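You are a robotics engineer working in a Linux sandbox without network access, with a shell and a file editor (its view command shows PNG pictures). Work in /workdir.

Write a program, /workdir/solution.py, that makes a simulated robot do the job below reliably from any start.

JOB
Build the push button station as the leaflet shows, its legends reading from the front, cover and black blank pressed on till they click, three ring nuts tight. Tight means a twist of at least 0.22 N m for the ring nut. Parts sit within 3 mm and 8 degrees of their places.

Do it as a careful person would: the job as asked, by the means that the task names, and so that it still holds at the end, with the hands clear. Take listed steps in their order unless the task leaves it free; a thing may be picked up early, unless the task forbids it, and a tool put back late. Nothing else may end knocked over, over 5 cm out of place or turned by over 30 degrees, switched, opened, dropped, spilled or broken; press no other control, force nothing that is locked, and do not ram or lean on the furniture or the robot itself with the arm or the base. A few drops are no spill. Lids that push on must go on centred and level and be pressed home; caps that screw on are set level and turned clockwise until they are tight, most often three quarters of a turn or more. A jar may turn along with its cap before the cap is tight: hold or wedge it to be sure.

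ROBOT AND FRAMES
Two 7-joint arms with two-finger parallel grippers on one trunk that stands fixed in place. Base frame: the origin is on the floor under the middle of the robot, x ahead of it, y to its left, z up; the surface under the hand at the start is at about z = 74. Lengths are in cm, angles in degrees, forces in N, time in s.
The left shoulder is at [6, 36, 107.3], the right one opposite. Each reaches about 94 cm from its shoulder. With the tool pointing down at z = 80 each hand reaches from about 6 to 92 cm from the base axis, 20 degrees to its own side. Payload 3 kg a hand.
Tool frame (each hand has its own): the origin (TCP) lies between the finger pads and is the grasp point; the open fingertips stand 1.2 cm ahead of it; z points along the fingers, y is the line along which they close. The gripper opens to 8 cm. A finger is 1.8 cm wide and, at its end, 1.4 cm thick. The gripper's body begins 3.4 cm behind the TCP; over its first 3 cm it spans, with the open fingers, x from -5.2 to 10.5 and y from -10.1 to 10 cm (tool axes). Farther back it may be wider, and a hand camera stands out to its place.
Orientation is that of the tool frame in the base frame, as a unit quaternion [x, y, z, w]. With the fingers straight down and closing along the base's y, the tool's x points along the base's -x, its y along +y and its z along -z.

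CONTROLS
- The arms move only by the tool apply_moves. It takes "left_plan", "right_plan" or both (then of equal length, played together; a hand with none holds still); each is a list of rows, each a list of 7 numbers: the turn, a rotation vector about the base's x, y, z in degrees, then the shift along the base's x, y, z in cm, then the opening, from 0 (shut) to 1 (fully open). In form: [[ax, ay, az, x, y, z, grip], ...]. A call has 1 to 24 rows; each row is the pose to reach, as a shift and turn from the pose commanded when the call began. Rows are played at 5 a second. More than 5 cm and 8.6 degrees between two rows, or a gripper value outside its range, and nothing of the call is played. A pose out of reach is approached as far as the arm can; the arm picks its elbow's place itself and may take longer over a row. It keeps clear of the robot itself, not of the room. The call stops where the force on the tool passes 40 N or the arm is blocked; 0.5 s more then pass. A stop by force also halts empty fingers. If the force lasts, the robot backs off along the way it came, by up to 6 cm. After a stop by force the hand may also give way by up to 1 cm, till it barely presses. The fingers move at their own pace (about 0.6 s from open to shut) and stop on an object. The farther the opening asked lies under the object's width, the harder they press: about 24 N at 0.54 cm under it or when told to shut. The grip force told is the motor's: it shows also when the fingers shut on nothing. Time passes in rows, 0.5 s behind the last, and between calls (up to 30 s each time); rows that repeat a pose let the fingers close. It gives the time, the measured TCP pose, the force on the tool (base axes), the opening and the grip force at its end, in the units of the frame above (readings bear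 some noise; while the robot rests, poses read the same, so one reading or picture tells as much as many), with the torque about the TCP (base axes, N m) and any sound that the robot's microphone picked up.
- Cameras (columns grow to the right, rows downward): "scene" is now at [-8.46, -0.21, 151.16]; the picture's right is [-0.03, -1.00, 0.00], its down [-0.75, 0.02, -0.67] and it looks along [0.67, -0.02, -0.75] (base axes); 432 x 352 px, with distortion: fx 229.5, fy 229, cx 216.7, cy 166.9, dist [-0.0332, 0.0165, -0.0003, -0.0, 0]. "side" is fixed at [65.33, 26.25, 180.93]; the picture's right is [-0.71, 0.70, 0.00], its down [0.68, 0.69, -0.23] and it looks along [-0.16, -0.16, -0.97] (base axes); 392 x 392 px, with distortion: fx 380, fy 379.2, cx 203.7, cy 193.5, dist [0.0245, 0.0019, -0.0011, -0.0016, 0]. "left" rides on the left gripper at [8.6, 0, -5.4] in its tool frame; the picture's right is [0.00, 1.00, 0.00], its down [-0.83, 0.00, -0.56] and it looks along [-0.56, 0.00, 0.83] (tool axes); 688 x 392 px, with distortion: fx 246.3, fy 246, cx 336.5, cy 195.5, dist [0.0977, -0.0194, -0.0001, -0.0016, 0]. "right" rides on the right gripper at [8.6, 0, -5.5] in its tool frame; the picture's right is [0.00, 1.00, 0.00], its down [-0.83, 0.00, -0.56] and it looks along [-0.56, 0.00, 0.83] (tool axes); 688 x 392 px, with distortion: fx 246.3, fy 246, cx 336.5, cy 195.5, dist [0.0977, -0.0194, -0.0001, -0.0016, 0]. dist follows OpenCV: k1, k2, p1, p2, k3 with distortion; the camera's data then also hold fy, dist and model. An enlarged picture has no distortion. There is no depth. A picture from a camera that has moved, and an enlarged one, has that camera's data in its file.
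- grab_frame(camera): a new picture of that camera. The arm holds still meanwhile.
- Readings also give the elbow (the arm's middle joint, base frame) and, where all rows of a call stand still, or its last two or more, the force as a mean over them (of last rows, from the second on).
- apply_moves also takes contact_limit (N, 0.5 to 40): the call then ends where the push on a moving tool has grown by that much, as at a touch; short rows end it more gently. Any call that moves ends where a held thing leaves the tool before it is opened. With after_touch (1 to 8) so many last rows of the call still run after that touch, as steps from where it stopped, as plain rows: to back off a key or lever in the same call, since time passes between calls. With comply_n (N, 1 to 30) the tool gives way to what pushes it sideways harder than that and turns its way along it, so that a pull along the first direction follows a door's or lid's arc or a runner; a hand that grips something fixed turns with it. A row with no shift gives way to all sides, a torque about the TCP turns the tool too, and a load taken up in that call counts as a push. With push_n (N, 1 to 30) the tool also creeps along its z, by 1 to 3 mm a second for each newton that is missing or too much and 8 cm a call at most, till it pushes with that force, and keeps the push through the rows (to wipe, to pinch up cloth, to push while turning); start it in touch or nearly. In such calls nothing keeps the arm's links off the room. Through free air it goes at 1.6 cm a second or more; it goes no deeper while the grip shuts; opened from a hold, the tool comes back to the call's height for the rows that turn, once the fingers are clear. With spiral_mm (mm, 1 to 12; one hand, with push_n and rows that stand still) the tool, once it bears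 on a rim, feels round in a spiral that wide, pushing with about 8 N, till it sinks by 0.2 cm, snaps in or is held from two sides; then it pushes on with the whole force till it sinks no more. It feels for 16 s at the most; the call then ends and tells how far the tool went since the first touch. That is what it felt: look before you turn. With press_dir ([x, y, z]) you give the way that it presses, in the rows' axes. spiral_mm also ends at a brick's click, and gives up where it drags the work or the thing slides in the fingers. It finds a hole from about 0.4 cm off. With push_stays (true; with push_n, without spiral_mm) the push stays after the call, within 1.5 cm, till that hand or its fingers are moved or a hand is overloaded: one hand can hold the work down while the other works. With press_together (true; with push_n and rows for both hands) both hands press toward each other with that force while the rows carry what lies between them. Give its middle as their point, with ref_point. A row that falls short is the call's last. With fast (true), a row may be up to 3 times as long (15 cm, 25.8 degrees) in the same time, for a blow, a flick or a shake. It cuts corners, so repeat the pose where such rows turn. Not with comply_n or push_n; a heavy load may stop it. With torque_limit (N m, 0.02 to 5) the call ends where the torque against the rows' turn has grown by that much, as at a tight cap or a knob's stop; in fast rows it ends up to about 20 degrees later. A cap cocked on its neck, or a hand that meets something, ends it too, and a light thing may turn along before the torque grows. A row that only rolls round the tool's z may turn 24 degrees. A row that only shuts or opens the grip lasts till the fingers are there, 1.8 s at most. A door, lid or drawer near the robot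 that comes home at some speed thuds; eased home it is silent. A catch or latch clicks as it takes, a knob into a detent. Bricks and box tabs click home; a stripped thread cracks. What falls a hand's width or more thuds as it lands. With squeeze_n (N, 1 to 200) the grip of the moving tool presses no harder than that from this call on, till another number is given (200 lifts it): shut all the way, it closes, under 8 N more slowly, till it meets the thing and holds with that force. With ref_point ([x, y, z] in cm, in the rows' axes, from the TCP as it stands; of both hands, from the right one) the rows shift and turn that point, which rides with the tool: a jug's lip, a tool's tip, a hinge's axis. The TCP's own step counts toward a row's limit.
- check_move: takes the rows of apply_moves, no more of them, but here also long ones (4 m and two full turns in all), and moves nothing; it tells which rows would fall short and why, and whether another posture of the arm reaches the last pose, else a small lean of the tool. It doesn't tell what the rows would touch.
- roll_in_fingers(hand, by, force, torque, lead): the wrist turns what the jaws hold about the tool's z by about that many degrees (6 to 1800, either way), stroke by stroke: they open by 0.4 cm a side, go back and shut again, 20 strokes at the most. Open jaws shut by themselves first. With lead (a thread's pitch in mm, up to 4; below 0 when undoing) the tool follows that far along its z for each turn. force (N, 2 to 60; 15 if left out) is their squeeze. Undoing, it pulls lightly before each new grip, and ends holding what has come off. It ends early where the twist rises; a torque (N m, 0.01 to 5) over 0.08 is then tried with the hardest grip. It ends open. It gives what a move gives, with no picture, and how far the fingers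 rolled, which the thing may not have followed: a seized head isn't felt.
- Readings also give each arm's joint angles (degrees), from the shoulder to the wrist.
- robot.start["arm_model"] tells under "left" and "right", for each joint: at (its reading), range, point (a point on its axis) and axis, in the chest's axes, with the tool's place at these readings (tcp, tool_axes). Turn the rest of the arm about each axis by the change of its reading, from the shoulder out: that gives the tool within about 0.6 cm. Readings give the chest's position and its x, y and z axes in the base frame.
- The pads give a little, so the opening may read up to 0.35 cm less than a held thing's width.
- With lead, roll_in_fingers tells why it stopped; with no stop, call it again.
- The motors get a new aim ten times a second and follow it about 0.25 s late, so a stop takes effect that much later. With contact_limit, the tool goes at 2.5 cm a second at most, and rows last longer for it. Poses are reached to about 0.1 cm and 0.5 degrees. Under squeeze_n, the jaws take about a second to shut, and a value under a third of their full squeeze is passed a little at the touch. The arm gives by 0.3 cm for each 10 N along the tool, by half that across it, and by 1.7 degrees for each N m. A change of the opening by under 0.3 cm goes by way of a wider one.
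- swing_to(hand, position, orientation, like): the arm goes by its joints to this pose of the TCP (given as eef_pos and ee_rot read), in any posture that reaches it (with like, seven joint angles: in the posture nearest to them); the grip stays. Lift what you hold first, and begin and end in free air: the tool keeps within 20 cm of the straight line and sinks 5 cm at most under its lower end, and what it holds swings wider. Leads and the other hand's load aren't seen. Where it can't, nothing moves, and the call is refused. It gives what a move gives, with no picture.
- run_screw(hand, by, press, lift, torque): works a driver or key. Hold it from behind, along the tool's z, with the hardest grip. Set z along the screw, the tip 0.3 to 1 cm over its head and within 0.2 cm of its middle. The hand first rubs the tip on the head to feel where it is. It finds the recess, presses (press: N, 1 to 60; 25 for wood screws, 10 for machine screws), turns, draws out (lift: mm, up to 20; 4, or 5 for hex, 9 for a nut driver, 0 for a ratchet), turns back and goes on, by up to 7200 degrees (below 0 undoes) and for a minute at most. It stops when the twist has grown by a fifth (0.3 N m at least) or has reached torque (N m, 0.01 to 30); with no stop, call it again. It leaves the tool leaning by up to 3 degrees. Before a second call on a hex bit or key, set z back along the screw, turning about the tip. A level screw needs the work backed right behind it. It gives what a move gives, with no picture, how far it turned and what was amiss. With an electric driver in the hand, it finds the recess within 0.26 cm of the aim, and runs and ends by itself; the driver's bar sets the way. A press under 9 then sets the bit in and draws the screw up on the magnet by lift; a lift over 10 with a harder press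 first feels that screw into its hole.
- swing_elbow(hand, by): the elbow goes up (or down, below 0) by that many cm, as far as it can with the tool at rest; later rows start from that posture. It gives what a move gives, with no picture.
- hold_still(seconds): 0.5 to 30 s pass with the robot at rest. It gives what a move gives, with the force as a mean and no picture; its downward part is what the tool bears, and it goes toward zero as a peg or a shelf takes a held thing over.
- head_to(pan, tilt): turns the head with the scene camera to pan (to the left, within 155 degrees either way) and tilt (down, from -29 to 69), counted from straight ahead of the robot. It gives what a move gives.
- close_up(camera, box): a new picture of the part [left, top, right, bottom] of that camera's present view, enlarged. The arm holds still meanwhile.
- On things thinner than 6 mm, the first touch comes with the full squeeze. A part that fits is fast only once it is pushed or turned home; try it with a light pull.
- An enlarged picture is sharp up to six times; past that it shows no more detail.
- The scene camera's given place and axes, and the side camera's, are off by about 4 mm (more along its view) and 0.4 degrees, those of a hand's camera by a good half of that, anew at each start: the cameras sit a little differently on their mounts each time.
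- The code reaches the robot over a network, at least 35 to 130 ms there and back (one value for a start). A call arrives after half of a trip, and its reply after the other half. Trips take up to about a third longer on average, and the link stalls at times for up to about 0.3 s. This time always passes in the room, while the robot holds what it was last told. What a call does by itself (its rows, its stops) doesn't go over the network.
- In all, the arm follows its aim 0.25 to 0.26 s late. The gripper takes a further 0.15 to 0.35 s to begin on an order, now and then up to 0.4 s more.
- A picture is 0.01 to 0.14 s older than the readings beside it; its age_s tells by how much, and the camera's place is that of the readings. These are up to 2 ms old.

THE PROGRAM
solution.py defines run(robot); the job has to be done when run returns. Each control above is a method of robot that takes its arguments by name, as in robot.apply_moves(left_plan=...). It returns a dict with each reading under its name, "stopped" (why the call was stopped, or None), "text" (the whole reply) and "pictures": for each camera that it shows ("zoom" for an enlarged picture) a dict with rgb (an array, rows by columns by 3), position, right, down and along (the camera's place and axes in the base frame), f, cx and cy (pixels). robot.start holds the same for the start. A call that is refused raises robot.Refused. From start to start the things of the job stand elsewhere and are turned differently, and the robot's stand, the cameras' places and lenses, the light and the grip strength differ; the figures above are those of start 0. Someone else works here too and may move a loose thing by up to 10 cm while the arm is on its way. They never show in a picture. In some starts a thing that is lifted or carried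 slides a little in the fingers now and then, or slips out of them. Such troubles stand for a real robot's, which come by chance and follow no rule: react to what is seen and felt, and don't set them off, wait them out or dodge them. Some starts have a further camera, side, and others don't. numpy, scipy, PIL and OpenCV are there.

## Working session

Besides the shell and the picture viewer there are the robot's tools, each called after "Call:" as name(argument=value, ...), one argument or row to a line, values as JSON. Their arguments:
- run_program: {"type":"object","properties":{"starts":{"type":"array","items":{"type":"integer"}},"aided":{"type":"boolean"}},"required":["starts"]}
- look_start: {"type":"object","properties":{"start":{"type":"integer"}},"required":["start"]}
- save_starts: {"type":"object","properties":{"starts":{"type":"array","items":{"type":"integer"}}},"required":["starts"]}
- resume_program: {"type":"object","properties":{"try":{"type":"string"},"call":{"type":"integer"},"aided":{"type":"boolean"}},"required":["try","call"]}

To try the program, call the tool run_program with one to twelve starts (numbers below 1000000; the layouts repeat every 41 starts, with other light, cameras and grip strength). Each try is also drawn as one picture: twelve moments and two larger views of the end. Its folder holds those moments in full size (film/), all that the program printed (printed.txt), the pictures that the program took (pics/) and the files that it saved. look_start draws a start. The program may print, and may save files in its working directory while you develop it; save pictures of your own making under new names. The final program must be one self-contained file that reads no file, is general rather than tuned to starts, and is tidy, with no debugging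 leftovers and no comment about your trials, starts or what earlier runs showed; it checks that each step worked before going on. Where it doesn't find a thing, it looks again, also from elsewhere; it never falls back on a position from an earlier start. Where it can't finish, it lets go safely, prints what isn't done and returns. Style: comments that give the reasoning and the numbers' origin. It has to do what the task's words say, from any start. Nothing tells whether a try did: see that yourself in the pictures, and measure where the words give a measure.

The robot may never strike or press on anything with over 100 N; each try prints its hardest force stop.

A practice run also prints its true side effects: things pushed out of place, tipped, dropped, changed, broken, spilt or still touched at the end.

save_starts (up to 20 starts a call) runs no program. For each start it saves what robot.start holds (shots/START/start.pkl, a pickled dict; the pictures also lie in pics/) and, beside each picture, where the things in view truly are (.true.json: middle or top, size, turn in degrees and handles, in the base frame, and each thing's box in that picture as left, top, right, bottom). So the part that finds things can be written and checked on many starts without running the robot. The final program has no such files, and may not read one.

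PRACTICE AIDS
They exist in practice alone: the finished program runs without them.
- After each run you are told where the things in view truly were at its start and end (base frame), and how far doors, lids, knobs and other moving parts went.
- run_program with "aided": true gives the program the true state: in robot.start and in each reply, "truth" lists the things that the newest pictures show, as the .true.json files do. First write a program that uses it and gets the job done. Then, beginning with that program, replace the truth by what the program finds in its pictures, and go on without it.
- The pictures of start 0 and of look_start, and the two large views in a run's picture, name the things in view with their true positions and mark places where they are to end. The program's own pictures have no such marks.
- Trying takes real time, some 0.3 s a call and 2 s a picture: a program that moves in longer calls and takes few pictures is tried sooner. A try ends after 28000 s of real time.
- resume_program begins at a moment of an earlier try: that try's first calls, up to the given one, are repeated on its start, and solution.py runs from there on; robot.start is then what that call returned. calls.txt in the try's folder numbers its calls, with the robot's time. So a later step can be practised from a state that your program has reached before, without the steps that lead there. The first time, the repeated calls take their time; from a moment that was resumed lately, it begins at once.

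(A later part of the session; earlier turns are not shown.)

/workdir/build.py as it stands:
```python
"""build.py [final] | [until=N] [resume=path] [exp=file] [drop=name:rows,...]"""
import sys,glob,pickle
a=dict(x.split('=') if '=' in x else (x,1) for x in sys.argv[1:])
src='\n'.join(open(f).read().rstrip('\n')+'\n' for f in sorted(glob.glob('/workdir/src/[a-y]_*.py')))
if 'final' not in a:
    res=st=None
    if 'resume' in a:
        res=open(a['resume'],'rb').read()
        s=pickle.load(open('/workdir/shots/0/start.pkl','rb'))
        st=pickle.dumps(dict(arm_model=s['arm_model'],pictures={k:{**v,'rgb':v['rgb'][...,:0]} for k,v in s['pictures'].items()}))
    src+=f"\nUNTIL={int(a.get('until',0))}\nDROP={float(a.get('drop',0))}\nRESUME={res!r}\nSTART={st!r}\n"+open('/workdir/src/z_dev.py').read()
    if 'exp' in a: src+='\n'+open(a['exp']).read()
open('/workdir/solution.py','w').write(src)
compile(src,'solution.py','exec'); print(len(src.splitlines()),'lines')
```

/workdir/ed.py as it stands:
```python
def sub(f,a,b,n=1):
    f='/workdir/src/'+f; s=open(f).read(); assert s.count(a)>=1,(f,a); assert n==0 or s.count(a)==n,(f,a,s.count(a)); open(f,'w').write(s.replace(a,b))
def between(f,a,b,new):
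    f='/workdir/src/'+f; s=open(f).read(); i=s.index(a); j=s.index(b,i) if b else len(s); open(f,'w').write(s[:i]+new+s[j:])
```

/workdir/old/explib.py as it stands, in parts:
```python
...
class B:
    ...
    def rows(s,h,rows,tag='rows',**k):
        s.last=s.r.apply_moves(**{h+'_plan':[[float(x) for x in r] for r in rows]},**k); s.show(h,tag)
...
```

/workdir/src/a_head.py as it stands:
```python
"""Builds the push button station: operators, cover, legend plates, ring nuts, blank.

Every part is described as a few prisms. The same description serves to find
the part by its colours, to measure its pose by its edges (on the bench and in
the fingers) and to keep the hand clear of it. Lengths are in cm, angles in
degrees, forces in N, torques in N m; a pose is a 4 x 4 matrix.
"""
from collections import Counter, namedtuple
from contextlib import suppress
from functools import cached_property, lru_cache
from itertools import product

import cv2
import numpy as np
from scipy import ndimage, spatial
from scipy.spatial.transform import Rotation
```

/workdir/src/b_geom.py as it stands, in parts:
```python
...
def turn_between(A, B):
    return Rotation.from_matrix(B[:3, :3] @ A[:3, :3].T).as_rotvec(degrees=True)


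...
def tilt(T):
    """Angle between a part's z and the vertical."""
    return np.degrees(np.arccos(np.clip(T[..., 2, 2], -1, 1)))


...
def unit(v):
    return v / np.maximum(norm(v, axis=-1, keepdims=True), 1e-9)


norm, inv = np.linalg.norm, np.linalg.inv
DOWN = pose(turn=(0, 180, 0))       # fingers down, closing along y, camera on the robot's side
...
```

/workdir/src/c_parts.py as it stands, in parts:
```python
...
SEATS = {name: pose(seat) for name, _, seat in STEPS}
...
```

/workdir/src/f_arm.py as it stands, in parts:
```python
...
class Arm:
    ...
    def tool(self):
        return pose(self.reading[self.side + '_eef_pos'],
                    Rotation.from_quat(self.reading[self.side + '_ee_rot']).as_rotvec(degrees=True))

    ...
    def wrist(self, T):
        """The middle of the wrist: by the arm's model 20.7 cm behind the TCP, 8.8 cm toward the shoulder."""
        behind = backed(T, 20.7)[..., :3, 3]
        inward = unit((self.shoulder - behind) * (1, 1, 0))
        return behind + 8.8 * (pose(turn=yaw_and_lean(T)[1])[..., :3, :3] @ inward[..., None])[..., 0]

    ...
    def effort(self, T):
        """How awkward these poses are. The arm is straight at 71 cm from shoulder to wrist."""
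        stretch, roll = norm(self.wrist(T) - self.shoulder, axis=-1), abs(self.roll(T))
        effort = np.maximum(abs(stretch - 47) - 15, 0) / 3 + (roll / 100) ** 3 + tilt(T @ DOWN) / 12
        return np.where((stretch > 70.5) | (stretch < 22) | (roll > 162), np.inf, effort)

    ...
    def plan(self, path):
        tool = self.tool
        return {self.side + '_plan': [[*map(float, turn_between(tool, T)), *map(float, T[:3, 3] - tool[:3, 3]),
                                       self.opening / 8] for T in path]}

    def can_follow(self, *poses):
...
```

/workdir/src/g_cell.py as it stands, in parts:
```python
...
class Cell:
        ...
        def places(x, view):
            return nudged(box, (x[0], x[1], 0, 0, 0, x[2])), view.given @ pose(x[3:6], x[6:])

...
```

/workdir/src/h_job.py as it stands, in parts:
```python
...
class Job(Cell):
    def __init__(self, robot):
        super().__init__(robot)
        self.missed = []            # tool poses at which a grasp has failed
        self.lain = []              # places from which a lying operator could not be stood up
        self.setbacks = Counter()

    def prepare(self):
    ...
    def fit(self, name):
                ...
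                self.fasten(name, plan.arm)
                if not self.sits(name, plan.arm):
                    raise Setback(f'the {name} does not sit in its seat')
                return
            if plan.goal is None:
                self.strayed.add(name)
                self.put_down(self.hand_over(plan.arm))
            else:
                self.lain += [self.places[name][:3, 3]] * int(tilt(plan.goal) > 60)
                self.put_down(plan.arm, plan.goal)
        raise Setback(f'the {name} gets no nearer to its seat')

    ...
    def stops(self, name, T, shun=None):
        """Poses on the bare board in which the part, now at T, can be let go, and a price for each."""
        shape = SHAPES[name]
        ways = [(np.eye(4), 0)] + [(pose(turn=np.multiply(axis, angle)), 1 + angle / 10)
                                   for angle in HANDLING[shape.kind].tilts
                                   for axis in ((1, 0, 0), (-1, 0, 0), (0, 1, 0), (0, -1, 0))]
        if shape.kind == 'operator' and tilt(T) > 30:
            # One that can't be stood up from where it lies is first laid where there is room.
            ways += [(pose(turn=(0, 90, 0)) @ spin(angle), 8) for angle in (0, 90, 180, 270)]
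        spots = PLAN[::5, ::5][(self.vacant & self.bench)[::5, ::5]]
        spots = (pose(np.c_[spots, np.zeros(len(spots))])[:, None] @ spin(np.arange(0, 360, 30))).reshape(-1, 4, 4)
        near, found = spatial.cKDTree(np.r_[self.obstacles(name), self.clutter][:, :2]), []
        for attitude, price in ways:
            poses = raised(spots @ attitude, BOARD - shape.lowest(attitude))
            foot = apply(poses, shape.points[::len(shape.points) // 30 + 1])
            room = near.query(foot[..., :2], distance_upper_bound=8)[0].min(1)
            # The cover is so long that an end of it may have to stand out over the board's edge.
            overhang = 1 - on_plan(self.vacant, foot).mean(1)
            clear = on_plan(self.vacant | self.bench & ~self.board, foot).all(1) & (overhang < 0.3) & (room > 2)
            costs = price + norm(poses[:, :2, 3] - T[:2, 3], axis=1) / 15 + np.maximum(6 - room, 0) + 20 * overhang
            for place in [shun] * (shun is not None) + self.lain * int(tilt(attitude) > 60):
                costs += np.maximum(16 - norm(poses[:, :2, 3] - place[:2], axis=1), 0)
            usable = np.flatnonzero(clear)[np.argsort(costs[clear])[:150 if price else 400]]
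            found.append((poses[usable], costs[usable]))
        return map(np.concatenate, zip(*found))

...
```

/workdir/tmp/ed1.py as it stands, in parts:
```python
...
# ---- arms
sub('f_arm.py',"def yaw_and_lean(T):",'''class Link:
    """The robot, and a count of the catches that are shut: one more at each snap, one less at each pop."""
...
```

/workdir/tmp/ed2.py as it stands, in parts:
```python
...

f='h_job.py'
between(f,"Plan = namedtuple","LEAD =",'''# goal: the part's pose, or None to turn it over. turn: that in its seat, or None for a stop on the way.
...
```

```bash
cd /workdir && grep -n "def unit" -A3 src/b_geom.py; grep -n "import" src/a_head.py; cat > tmp/p.py <<'E'
from ed import sub
sub('f_arm.py','''        tool = self.tool
        return {self.side + '_plan': [[*map(float, turn_between(tool, T)), *map(float, T[:3, 3] - tool[:3, 3]),
                                       self.opening / 8] for T in path]}
''','''        tool, rows, turn = self.tool, [], np.zeros(3)
        for T in path:
            # Past half a turn the rotation vector has to run on: flipped, it asks for the other way round.
            short = turn_between(tool, T)
            turn = min(short, short - 360 * unit(short), key=lambda way: norm(way - turn))
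            rows.append([*map(float, turn), *map(float, T[:3, 3] - tool[:3, 3]), self.opening / 8])
        return {self.side + '_plan': rows}
''')
sub('f_arm.py','''        """How awkward these poses are. The arm is straight at 71 cm from shoulder to wrist."""
        stretch, roll = norm(self.wrist(T) - self.shoulder, axis=-1), abs(self.roll(T))
        effort = np.maximum(abs(stretch - 47) - 15, 0) / 3 + (roll / 100) ** 3 + tilt(T @ DOWN) / 12
''','''        """How awkward these poses are. From shoulder to wrist, the arm is straight at 71 cm and folded up at 22."""
        stretch, roll = norm(self.wrist(T) - self.shoulder, axis=-1), abs(self.roll(T))
        effort = (np.maximum(abs(stretch - 47) - 15, 0) / 3 + 2 * np.maximum(27 - stretch, 0)
                  + (roll / 100) ** 3 + tilt(T @ DOWN) / 12)
''')
sub('h_job.py','''        self.setbacks = Counter()
''','''        self.trails = {name: [] for name in SEATS}      # places from which a part did not go straight to its seat
        self.setbacks = Counter()
''')
sub('h_job.py','''                self.lain += [self.places[name][:3, 3]] * int(tilt(plan.goal) > 60)
''','''                self.lain += [self.places[name][:3, 3]] * int(tilt(plan.goal) > 60)
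                self.trails[name].append(self.places[name][:3, 3])
''')
sub('h_job.py','''            for place in [shun] * (shun is not None) + self.lain * int(tilt(attitude) > 60):
''','''            # Stops that have led nowhere are not made again.
            for place in [shun] * (shun is not None) + self.lain * int(tilt(attitude) > 60) + self.trails[name][1:]:
''')
E
./py tmp/p.py && python3 build.py
```

```text
67:def unit(v):
68-    return v / np.maximum(norm(v, axis=-1, keepdims=True), 1e-9)
69-
70-
8:from collections import Counter, namedtuple
9:from contextlib import suppress
10:from functools import cached_property, lru_cache
11:from itertools import product
13:import cv2
14:import numpy as np
15:from scipy import ndimage, spatial
16:from scipy.spatial.transform import Rotation
2269 lines
```

Call:
run_program(
  starts=[299,296,307,308,309,310,311,312,313,314],
  aided=true,
)

```text
start 299: the program ran to its end; ended at 985 s after 530 calls; force stops 0; side effects: none; picture: runs/050_start299/film.png
truly, at the start (base frame, cm): white button operator middle [57.8, 29.8, 78.3], turned -97.0 degrees; white legend plate middle [34.0, -23.0, 75.9], turned -90.0 degrees; green button operator middle [40.3, 35.5, 78.3], turned 140.0 degrees; green legend plate middle [34.0, -30.0, 75.9], turned -90.0 degrees; red button operator middle [35.8, -8.4, 78.3], turned 21.0 degrees; red legend plate middle [34.0, -16.0, 75.9], turned -90.0 degrees; station cover middle [54.8, 2.0, 76.5], turned -90.0 degrees; ring nut middle [43.3, -16.2, 75.4], turned -30.0 degrees; ring nut middle [50.0, -23.7, 75.4], turned -90.0 degrees; ring nut middle [45.0, -29.9, 75.4], turned -90.0 degrees; black hole blank middle [55.0, 22.0, 75.7], turned -90.0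 degrees; leaflet middle [76.3, 12.9, 87.3], turned -95.0 degrees; green kit board middle [44.0, 2.0, 75.0], turned -90.0 degrees; station box middle [43.0, 3.0, 76.8], turned -90.0 degrees; blue work shirt middle [56.7, -47.7, 78.4]
truly, at the end (base frame, cm): white button operator middle [42.6, 11.8, 79.0], turned 88.0 degrees; white legend plate middle [43.2, 11.8, 79.9], turned -90.0 degrees; green button operator middle [42.6, 5.3, 79.0], turned -1.0 degrees; green legend plate middle [43.2, 5.3, 79.9], turned -90.0 degrees; red button operator middle [42.6, -1.2, 79.0], turned 88.0 degrees; red legend plate middle [43.2, -1.2, 79.9], turned -90.0 degrees; station cover middle [43.0, 2.0, 79.1], turned -90.0 degrees; ring nut middle [42.6, -1.2, 80.6], turned -148.0 degrees; ring nut middle [42.6, 11.8, 80.6], turned -15.0 degrees; ring nut middle [42.6, 5.3, 80.6], turned -55.0 degrees; black hole blank middle [42.6, -7.7, 79.9], turned 170.0 degrees; orange relay middle [51.9, -77.2, 77.7], turned -90.0 degrees; blue topped relay middle [51.9, -83.8, 77.7], turned -90.0 degrees; blue work shirt middle [56.7, -47.7, 78.4]; grey timer middle [58.5, -77.2, 77.9], turned -90.0 degrees
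Setback: the white operator slipped out of the fingers
Setback: the red nut slipped out of the fingers
The station is built.
t 984.9 wall 963

start 296: the program ran to its end; ended at 938 s after 510 calls; force stops 0; side effects: none; picture: runs/050_start296/film.png
truly, at the start (base frame, cm): white button operator middle [32.2, -18.1, 78.3], turned 85.0 degrees; white legend plate middle [34.0, -43.0, 75.9], turned -90.0 degrees; green button operator middle [65.4, 14.6, 75.9], turned -123.0 degrees; green legend plate middle [34.0, -50.0, 75.9], turned -90.0 degrees; red button operator middle [35.5, 14.1, 78.3], turned 166.0 degrees; red legend plate middle [34.0, -36.0, 75.9], turned -90.0 degrees; station cover middle [54.8, -18.0, 76.5], turned -90.0 degrees; ring nut middle [45.0, -37.5, 75.4], turned -90.0 degrees; ring nut middle [50.0, -43.7, 75.4], turned -90.0 degrees; ring nut middle [45.0, -49.9, 75.4], turned -90.0 degrees; black hole blank middle [55.0, 2.0, 75.7], turned -90.0 degrees; station box middle [43.0, -17.0, 76.8], turned -90.0 degrees; green kit board middle [44.0, -18.0, 75.0], turned -90.0 degrees; leaflet middle [74.0, -31.0, 87.3], turned -93.0 degrees
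truly, at the end (base frame, cm): white button operator middle [42.6, -8.2, 79.0], turned -2.0 degrees; white legend plate middle [43.2, -8.3, 79.9], turned -91.0 degrees; green button operator middle [42.6, -14.8, 79.0], turned -1.0 degrees; green legend plate middle [43.1, -14.7, 79.9], turned -90.0 degrees; red button operator middle [42.5, -21.2, 79.0], turned 88.0 degrees; red legend plate middle [43.1, -21.2, 79.9], turned -90.0 degrees; station cover middle [43.0, -18.0, 79.1], turned -90.0 degrees; ring nut middle [42.6, -14.8, 80.6], turned 167.0 degrees; ring nut middle [42.6, -8.2, 80.6], turned -103.0 degrees; ring nut middle [42.5, -21.2, 80.6], turned 169.0 degrees; black hole blank middle [42.6, -27.7, 79.9], turned 76.0 degrees; blue work shirt middle [56.7, -67.7, 78.4]
Setback: the blank slipped out of the fingers
The station is built.
t 938.4 wall 917

start 307: the program ran to its end; ended at 858 s after 494 calls; force stops 0; side effects: none; picture: runs/050_start307/film.png
truly, at the start (base frame, cm): white button operator middle [48.7, 7.3, 78.3], turned -16.0 degrees; white legend plate middle [34.0, -43.0, 75.9], turned -90.0 degrees; green button operator middle [50.6, 17.9, 78.3], turned 77.0 degrees; green legend plate middle [34.0, -50.0, 75.9], turned -90.0 degrees; red button operator middle [64.7, 1.2, 77.4], turned 31.0 degrees; red legend plate middle [34.0, -36.0, 75.9], turned -90.0 degrees; station cover middle [54.5, -28.1, 76.2], turned -73.0 degrees; ring nut middle [45.0, -37.5, 75.4], turned -90.0 degrees; ring nut middle [50.0, -43.7, 75.4], turned -90.0 degrees; ring nut middle [47.0, -50.0, 75.4], turned 78.0 degrees; black hole blank middle [55.4, -0.7, 75.7], turned 56.0 degrees; leaflet middle [82.3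, -18.8, 87.3], turned -85.0 degrees; station box middle [43.0, -17.0, 76.8], turned -90.0 degrees; green kit board middle [44.0, -18.0, 75.0], turned -90.0 degrees; blue work shirt middle [56.7, -67.7, 78.4]
truly, at the end (base frame, cm): white button operator middle [42.7, -8.1, 79.0], turned -91.0 degrees; white legend plate middle [43.3, -8.1, 79.9], turned -91.0 degrees; green button operator middle [42.6, -14.6, 79.0], turned 88.0 degrees; green legend plate middle [43.2, -14.6, 79.9], turned -90.0 degrees; red button operator middle [42.6, -21.1, 79.0], turned -1.0 degrees; red legend plate middle [43.2, -21.1, 79.9], turned -90.0 degrees; station cover middle [43.0, -17.9, 79.1], turned -90.0 degrees; ring nut middle [42.6, -21.1, 80.6], turned 168.0 degrees; ring nut middle [42.6, -14.6, 80.6], turned -147.0 degrees; ring nut middle [42.7, -8.1, 80.6], turned 33.0 degrees; black hole blank middle [42.5, -27.6, 79.9], turned -31.0 degrees; blue work shirt middle [56.7, -67.7, 78.4]
The station is built.
t 858.2 wall 917

start 308: the program ran to its end; ended at 964 s after 524 calls; force stops 0; side effects: none; picture: runs/050_start308/film.png
truly, at the start (base frame, cm): white button operator middle [43.2, 20.1, 78.3], turned 16.0 degrees; white legend plate middle [34.0, -38.0, 75.9], turned -90.0 degrees; green button operator middle [54.9, 27.1, 77.4], turned 152.0 degrees; green legend plate middle [34.0, -45.0, 75.9], turned -90.0 degrees; red button operator middle [65.3, 15.6, 75.9], turned 157.0 degrees; red legend plate middle [34.0, -31.0, 75.9], turned -90.0 degrees; station cover middle [54.8, -13.0, 76.5], turned -90.0 degrees; ring nut middle [45.0, -32.5, 75.4], turned -90.0 degrees; ring nut middle [50.0, -38.7, 75.4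], turned -90.0 degrees; ring nut middle [44.1, -40.3, 75.4], turned 6.0 degrees; black hole blank middle [55.0, 7.0, 75.7], turned -90.0 degrees; leaflet middle [78.7, -4.6, 87.3], turned -89.0 degrees; station box middle [43.0, -12.0, 76.8], turned -90.0 degrees; green kit board middle [44.0, -13.0, 75.0], turned -90.0 degrees
truly, at the end (base frame, cm): white button operator middle [42.5, -3.2, 79.0], turned -90.0 degrees; white legend plate middle [43.1, -3.3, 79.9], turned -90.0 degrees; green button operator middle [42.6, -9.8, 79.0], turned 89.0 degrees; green legend plate middle [43.1, -9.8, 79.9], turned -89.0 degrees; red button operator middle [42.6, -16.3, 79.0], turned -1.0 degrees; red legend plate middle [43.2, -16.3, 79.9], turned -89.0 degrees; station cover middle [43.0, -13.0, 79.1], turned -90.0 degrees; ring nut middle [42.6, -9.8, 80.6], turned -146.0 degrees; ring nut middle [42.5, -3.2, 80.6], turned -101.0 degrees; ring nut middle [42.6, -16.3, 80.6], turned -56.0 degrees; black hole blank middle [42.6, -22.8, 79.9], turned -170.0 degrees; blue work shirt middle [56.7, -62.7, 78.4]
Setback: the white operator is hidden, or no longer where it was
Setback: the white nut slipped out of the fingers
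The station is built.
t 963.7 wall 976

start 309: the program ran to its end; ended at 827 s after 473 calls; force stops 0; side effects: none; picture: runs/050_start309/film.png
truly, at the start (base frame, cm): white button operator middle [54.4, 39.2, 77.4], turned 27.0 degrees; white legend plate middle [44.0, -28.0, 75.9], turned -90.0 degrees; green button operator middle [41.5, 13.0, 78.3], turned 29.0 degrees; green legend plate middle [44.0, -35.0, 75.9], turned -90.0 degrees; red button operator middle [43.5, 32.9, 78.3], turned -4.0 degrees; red legend plate middle [44.0, -21.0, 75.9], turned -90.0 degrees; station cover middle [64.8, -3.0, 76.5], turned -90.0 degrees; ring nut middle [54.5, -23.9, 75.4], turned -87.0 degrees; ring nut middle [61.1, -26.0, 75.4], turned 171.0 degrees; ring nut middle [55.0, -34.9, 75.4], turned -90.0 degrees; black hole blank middle [66.2, 16.7, 75.7], turned -74.0 degrees; station box middle [53.0, -2.0, 76.8], turned -90.0 degrees; green kit board middle [54.0, -3.0, 75.0], turned -90.0 degrees; leaflet middle [90.7, -5.6, 87.3], turned -92.0 degrees
truly, at the end (base frame, cm): white button operator middle [52.6, 6.9, 79.0], turned -1.0 degrees; white legend plate middle [53.2, 6.8, 79.9], turned -90.0 degrees; green button operator middle [52.6, 0.4, 79.0], turned 0.0 degrees; green legend plate middle [53.2, 0.4, 79.9], turned -90.0 degrees; red button operator middle [52.6, -6.2, 79.0], turned -1.0 degrees; red legend plate middle [53.2, -6.1, 79.9], turned -90.0 degrees; station cover middle [53.0, -2.9, 79.1], turned -90.0 degrees; ring nut middle [52.6, 6.9, 80.6], turned 168.0 degrees; ring nut middle [52.6, -6.2, 80.6], turned 77.0 degrees; ring nut middle [52.6, 0.4, 80.6], turned -10.0 degrees; black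 hole blank middle [52.6, -12.7, 79.9], turned 174.0 degrees
The station is built.
t 827.0 wall 877

start 310: the program ran to its end; ended at 851 s after 481 calls; force stops 0; side effects: none; picture: runs/050_start310/film.png
truly, at the start (base frame, cm): white button operator middle [60.8, 39.7, 77.4], turned -80.0 degrees; white legend plate middle [49.0, -28.0, 75.9], turned -90.0 degrees; green button operator middle [79.0, 21.8, 77.4], turned 49.0 degrees; green legend plate middle [49.0, -35.0, 75.9], turned -90.0 degrees; red button operator middle [44.8, 27.3, 78.3], turned -128.0 degrees; red legend plate middle [49.0, -21.0, 75.9], turned -90.0 degrees; station cover middle [69.8, -3.0, 76.5], turned -90.0 degrees; ring nut middle [60.0, -22.5, 75.4], turned -90.0 degrees; ring nut middle [66.1, -25.4, 75.4], turned 13.0 degrees; ring nut middle [60.0, -34.9, 75.4], turned -90.0 degrees; black hole blank middle [68.5, 15.3, 75.7], turned -3.0 degrees; station box middle [58.0, -2.0, 76.8], turned -90.0 degrees; green kit board middle [59.0, -3.0, 75.0], turned -90.0 degrees
truly, at the end (base frame, cm): white button operator middle [57.7, 6.8, 79.0], turned -2.0 degrees; white legend plate middle [58.3, 6.8, 79.9], turned -89.0 degrees; green button operator middle [57.8, 0.4, 79.0], turned 90.0 degrees; green legend plate middle [58.3, 0.3, 79.9], turned -90.0 degrees; red button operator middle [57.7, -6.2, 79.0], turned 179.0 degrees; red legend plate middle [58.3, -6.2, 79.9], turned -91.0 degrees; station cover middle [58.1, -2.9, 79.1], turned -90.0 degrees; ring nut middle [57.7, -6.2, 80.6], turned 168.0 degrees; ring nut middle [57.8, 0.4, 80.6], turned -54.0 degrees; ring nut middle [57.7, 6.8, 80.6], turned -13.0 degrees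; black hole blank middle [57.7, -12.7, 79.9], turned 102.0 degrees
Setback: the green operator is hidden, or no longer where it was
The station is built.
t 850.9 wall 871

start 311: the program ran to its end; ended at 794 s after 449 calls; force stops 0; side effects: none; picture: runs/050_start311/film.png
truly, at the start (base frame, cm): white button operator middle [81.9, 17.1, 77.4], turned -8.0 degrees; white legend plate middle [49.0, -33.0, 75.9], turned -90.0 degrees; green button operator middle [74.0, 33.7, 77.4], turned 75.0 degrees; green legend plate middle [49.0, -40.0, 75.9], turned -90.0 degrees; red button operator middle [47.2, -15.4, 78.3], turned 175.0 degrees; red legend plate middle [49.0, -26.0, 75.9], turned -90.0 degrees; station cover middle [69.8, -8.0, 76.5], turned -90.0 degrees; ring nut middle [59.4, -25.8, 75.4], turned 48.0 degrees; ring nut middle [65.0, -33.7, 75.4], turned -90.0 degrees; ring nut middle [60.0, -39.9, 75.4], turned -90.0 degrees; black hole blank middle [70.0, 12.0, 75.7], turned -90.0 degrees; station box middle [58.0, -7.0, 76.8], turned -90.0 degrees; green kit board middle [59.0, -8.0, 75.0], turned -90.0 degrees; leaflet middle [90.0, -12.5, 87.3], turned -92.0 degrees
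truly, at the end (base frame, cm): white button operator middle [57.7, 1.8, 79.0], turned 88.0 degrees; white legend plate middle [58.3, 1.8, 79.9], turned -90.0 degrees; green button operator middle [57.7, -4.7, 79.0], turned -1.0 degrees; green legend plate middle [58.3, -4.7, 79.9], turned -90.0 degrees; red button operator middle [57.6, -11.2, 79.0], turned 88.0 degrees; red legend plate middle [58.2, -11.2, 79.9], turned -90.0 degrees; station cover middle [58.0, -8.0, 79.1], turned -90.0 degrees; ring nut middle [57.7, 1.8, 80.6], turned -12.0 degrees; ring nut middle [57.7, -4.7, 80.6], turned -145.0 degrees; ring nut middle [57.6, -11.2, 80.6], turned 167.0 degrees; black hole blank middle [57.6, -17.7, 79.9], turned -174.0 degrees
The station is built.
t 793.7 wall 830

start 312: the program ran to its end; ended at 795 s after 455 calls; force stops 0; side effects: none; picture: runs/050_start312/film.png
truly, at the start (base frame, cm): white button operator middle [68.8, 33.1, 78.3], turned -92.0 degrees; white legend plate middle [44.0, -23.0, 75.9], turned -90.0 degrees; green button operator middle [44.9, 34.4, 78.3], turned 138.0 degrees; green legend plate middle [44.0, -30.0, 75.9], turned -90.0 degrees; red button operator middle [38.2, -3.8, 78.3], turned 95.0 degrees; red legend plate middle [44.0, -16.0, 75.9], turned -90.0 degrees; station cover middle [66.4, 0.2, 76.5], turned -71.0 degrees; ring nut middle [55.0, -17.5, 75.4], turned -90.0 degrees; ring nut middle [61.5, -20.3, 75.4], turned 156.0 degrees; ring nut middle [55.0, -29.9, 75.4], turned -90.0 degrees; black hole blank middle [66.5, 20.1, 75.7], turned 76.0 degrees; blue work shirt middle [66.7, -47.7, 78.4]; leaflet middle [92.1, -7.8, 87.3], turned -85.0 degrees; station box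 middle [53.0, 3.0, 76.8], turned -90.0 degrees; green kit board middle [54.0, 2.0, 75.0], turned -90.0 degrees
truly, at the end (base frame, cm): white button operator middle [52.6, 11.8, 79.0], turned -2.0 degrees; white legend plate middle [53.2, 11.8, 79.9], turned -90.0 degrees; green button operator middle [52.6, 5.3, 79.0], turned 88.0 degrees; green legend plate middle [53.2, 5.4, 79.9], turned -90.0 degrees; red button operator middle [52.6, -1.2, 79.0], turned 88.0 degrees; red legend plate middle [53.2, -1.2, 79.9], turned -91.0 degrees; station cover middle [53.0, 2.1, 79.1], turned -90.0 degrees; ring nut middle [52.6, 5.3, 80.6], turned -147.0 degrees; ring nut middle [52.6, 11.8, 80.6], turned -146.0 degrees; ring nut middle [52.6, -1.2, 80.6], turned 167.0 degrees; black hole blank middle [52.6, -7.7, 79.9], turned 118.0 degrees; orange relay middle [61.9, -77.2, 77.7], turned -90.0 degrees
The station is built.
t 794.8 wall 815

start 313: the program ran to its end; ended at 916 s after 503 calls; force stops 0; side effects: none; picture: runs/050_start313/film.png
truly, at the start (base frame, cm): white button operator middle [30.1, -1.8, 77.4], turned -129.0 degrees; white legend plate middle [39.0, -28.0, 75.9], turned -90.0 degrees; green button operator middle [54.6, 40.4, 77.4], turned -174.0 degrees; green legend plate middle [39.0, -35.0, 75.9], turned -90.0 degrees; red button operator middle [47.4, 23.0, 78.3], turned 132.0 degrees; red legend plate middle [39.0, -21.0, 75.9], turned -90.0 degrees; station cover middle [59.8, -3.0, 76.5], turned -90.0 degrees; ring nut middle [50.0, -22.5, 75.4], turned -90.0 degrees; ring nut middle [55.0, -28.7, 75.4], turned -90.0 degrees; ring nut middle [50.0, -34.9, 75.4], turned -90.0 degrees; black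 hole blank middle [60.3, 14.5, 75.7], turned -35.0 degrees; station box middle [48.0, -2.0, 76.8], turned -90.0 degrees; green kit board middle [49.0, -3.0, 75.0], turned -90.0 degrees; leaflet middle [79.4, 6.3, 87.3], turned -86.0 degrees; blue work shirt middle [61.7, -52.7, 78.4]
truly, at the end (base frame, cm): white button operator middle [47.6, 6.8, 79.0], turned -2.0 degrees; white legend plate middle [48.2, 6.8, 79.9], turned -90.0 degrees; green button operator middle [47.6, 0.3, 79.0], turned 178.0 degrees; green legend plate middle [48.2, 0.3, 79.9], turned -90.0 degrees; red button operator middle [47.5, -6.2, 79.0], turned 88.0 degrees; red legend plate middle [48.1, -6.2, 79.9], turned -90.0 degrees; station cover middle [47.9, -3.0, 79.1], turned -90.0 degrees; ring nut middle [47.5, -6.2, 80.6], turned 167.0 degrees; ring nut middle [47.6, 0.3, 80.6], turned -103.0 degrees; ring nut middle [47.6, 6.8, 80.6], turned -58.0 degrees; black hole blank middle [47.5, -12.7, 79.9], turned -106.0 degrees; orange relay middle [56.9, -82.2, 77.7], turned -90.0 degrees; blue work shirt middle [61.7, -52.7, 78.4]
Setback: the red operator has slid in the fingers
The station is built.
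t 915.9 wall 899

start 314: the program ran to its end; ended at 792 s after 441 calls; force stops 0; side effects: none; picture: runs/050_start314/film.png
truly, at the start (base frame, cm): white button operator middle [71.4, 13.0, 78.3], turned 28.0 degrees; white legend plate middle [49.0, -43.0, 75.9], turned -90.0 degrees; green button operator middle [78.6, -1.4, 77.4], turned -106.0 degrees; green legend plate middle [49.0, -50.0, 75.9], turned -90.0 degrees; red button operator middle [48.7, -6.6, 78.3], turned -50.0 degrees; red legend plate middle [49.0, -36.0, 75.9], turned -90.0 degrees; station cover middle [69.8, -18.0, 76.5], turned -90.0 degrees; ring nut middle [60.0, -37.5, 75.4], turned -90.0 degrees; ring nut middle [66.6, -43.4, 75.4], turned -116.0 degrees; ring nut middle [60.0, -49.9, 75.4], turned -90.0 degrees; black hole blank middle [70.7, 0.5, 75.7], turned 127.0 degrees; station box middle [58.0, -17.0, 76.8], turned -90.0 degrees; green kit board middle [59.0, -18.0, 75.0], turned -90.0 degrees
truly, at the end (base frame, cm): white button operator middle [57.6, -8.3, 79.0], turned 88.0 degrees; white legend plate middle [58.2, -8.3, 79.9], turned -90.0 degrees; green button operator middle [57.6, -14.8, 79.0], turned -90.0 degrees; green legend plate middle [58.2, -14.8, 79.9], turned -91.0 degrees; red button operator middle [57.6, -21.3, 79.0], turned 178.0 degrees; red legend plate middle [58.1, -21.3, 79.9], turned -90.0 degrees; station cover middle [58.0, -18.0, 79.1], turned -90.0 degrees; ring nut middle [57.6, -8.3, 80.6], turned 166.0 degrees; ring nut middle [57.6, -21.3, 80.6], turned -150.0 degrees; ring nut middle [57.6, -14.8, 80.6], turned -147.0 degrees; black hole blank middle [57.5, -27.8, 79.9], turned 66.0 degrees
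The station is built.
t 792.0 wall 811
```

```bash
cd /workdir; rm -rf old/src_v8; cp -r src old/src_v8; echo refusals: $(cat runs/050*/log.txt | grep -c "check .* would fall short") wrap: $(cat runs/050*/log.txt | grep -c -E "short by [0-9.]+ cm and ([5-9][0-9]|1[0-9][0-9])\.") blocked: $(cat runs/050*/log.txt | grep -c "blocked") refused: $(cat runs/050*/log.txt | grep -c "REFUSED"); grep -H "would fall short" runs/050*/log.txt | sed 's/runs.050_//; s/.log.txt//; s/  */ /g' | cut -c1-170 | head -6; grep -B3 "SETBACK.*slid" runs/050_start313/log.txt | sed 's/  */ /g' | cut -c1-170; df -h /workdir | tail -1
```

```text
refusals: 2 wrap: 0 blocked: 0 refused: 0
start307:[208 340s] check left hand would fall short: row 11 (row 11: the arm would meet the other arm; short by 2.5 cm and 0.0 degrees; no clear posture reaches the last
start307:[209 340s] check left hand would fall short: row 12 (row 12: the arm would meet the other arm; short by 1.2 cm and 0.0 degrees; no clear posture reaches the last
[102 170s] take.shut l 1 {'squeeze_n': 200} [47.52 23. 79.96] y-47.6 l0.4 F [-0.3, 0.1, -0.1] Tz 0.02 w 2.93 g44.0 
[102 170s] INSERT red operator (wall 136)
[103 172s] lift.feel l 5 {'contact_limit': 8} [47.52 23.01 82.48] y-47.6 l0.4 F [0.6, 0.2, -0.7] Tz -0.01 w 2.29 
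[103 172s] SETBACK Setback the red operator has slid in the fingers
/dev/vda        252G  7.7G   74G  10% /
```

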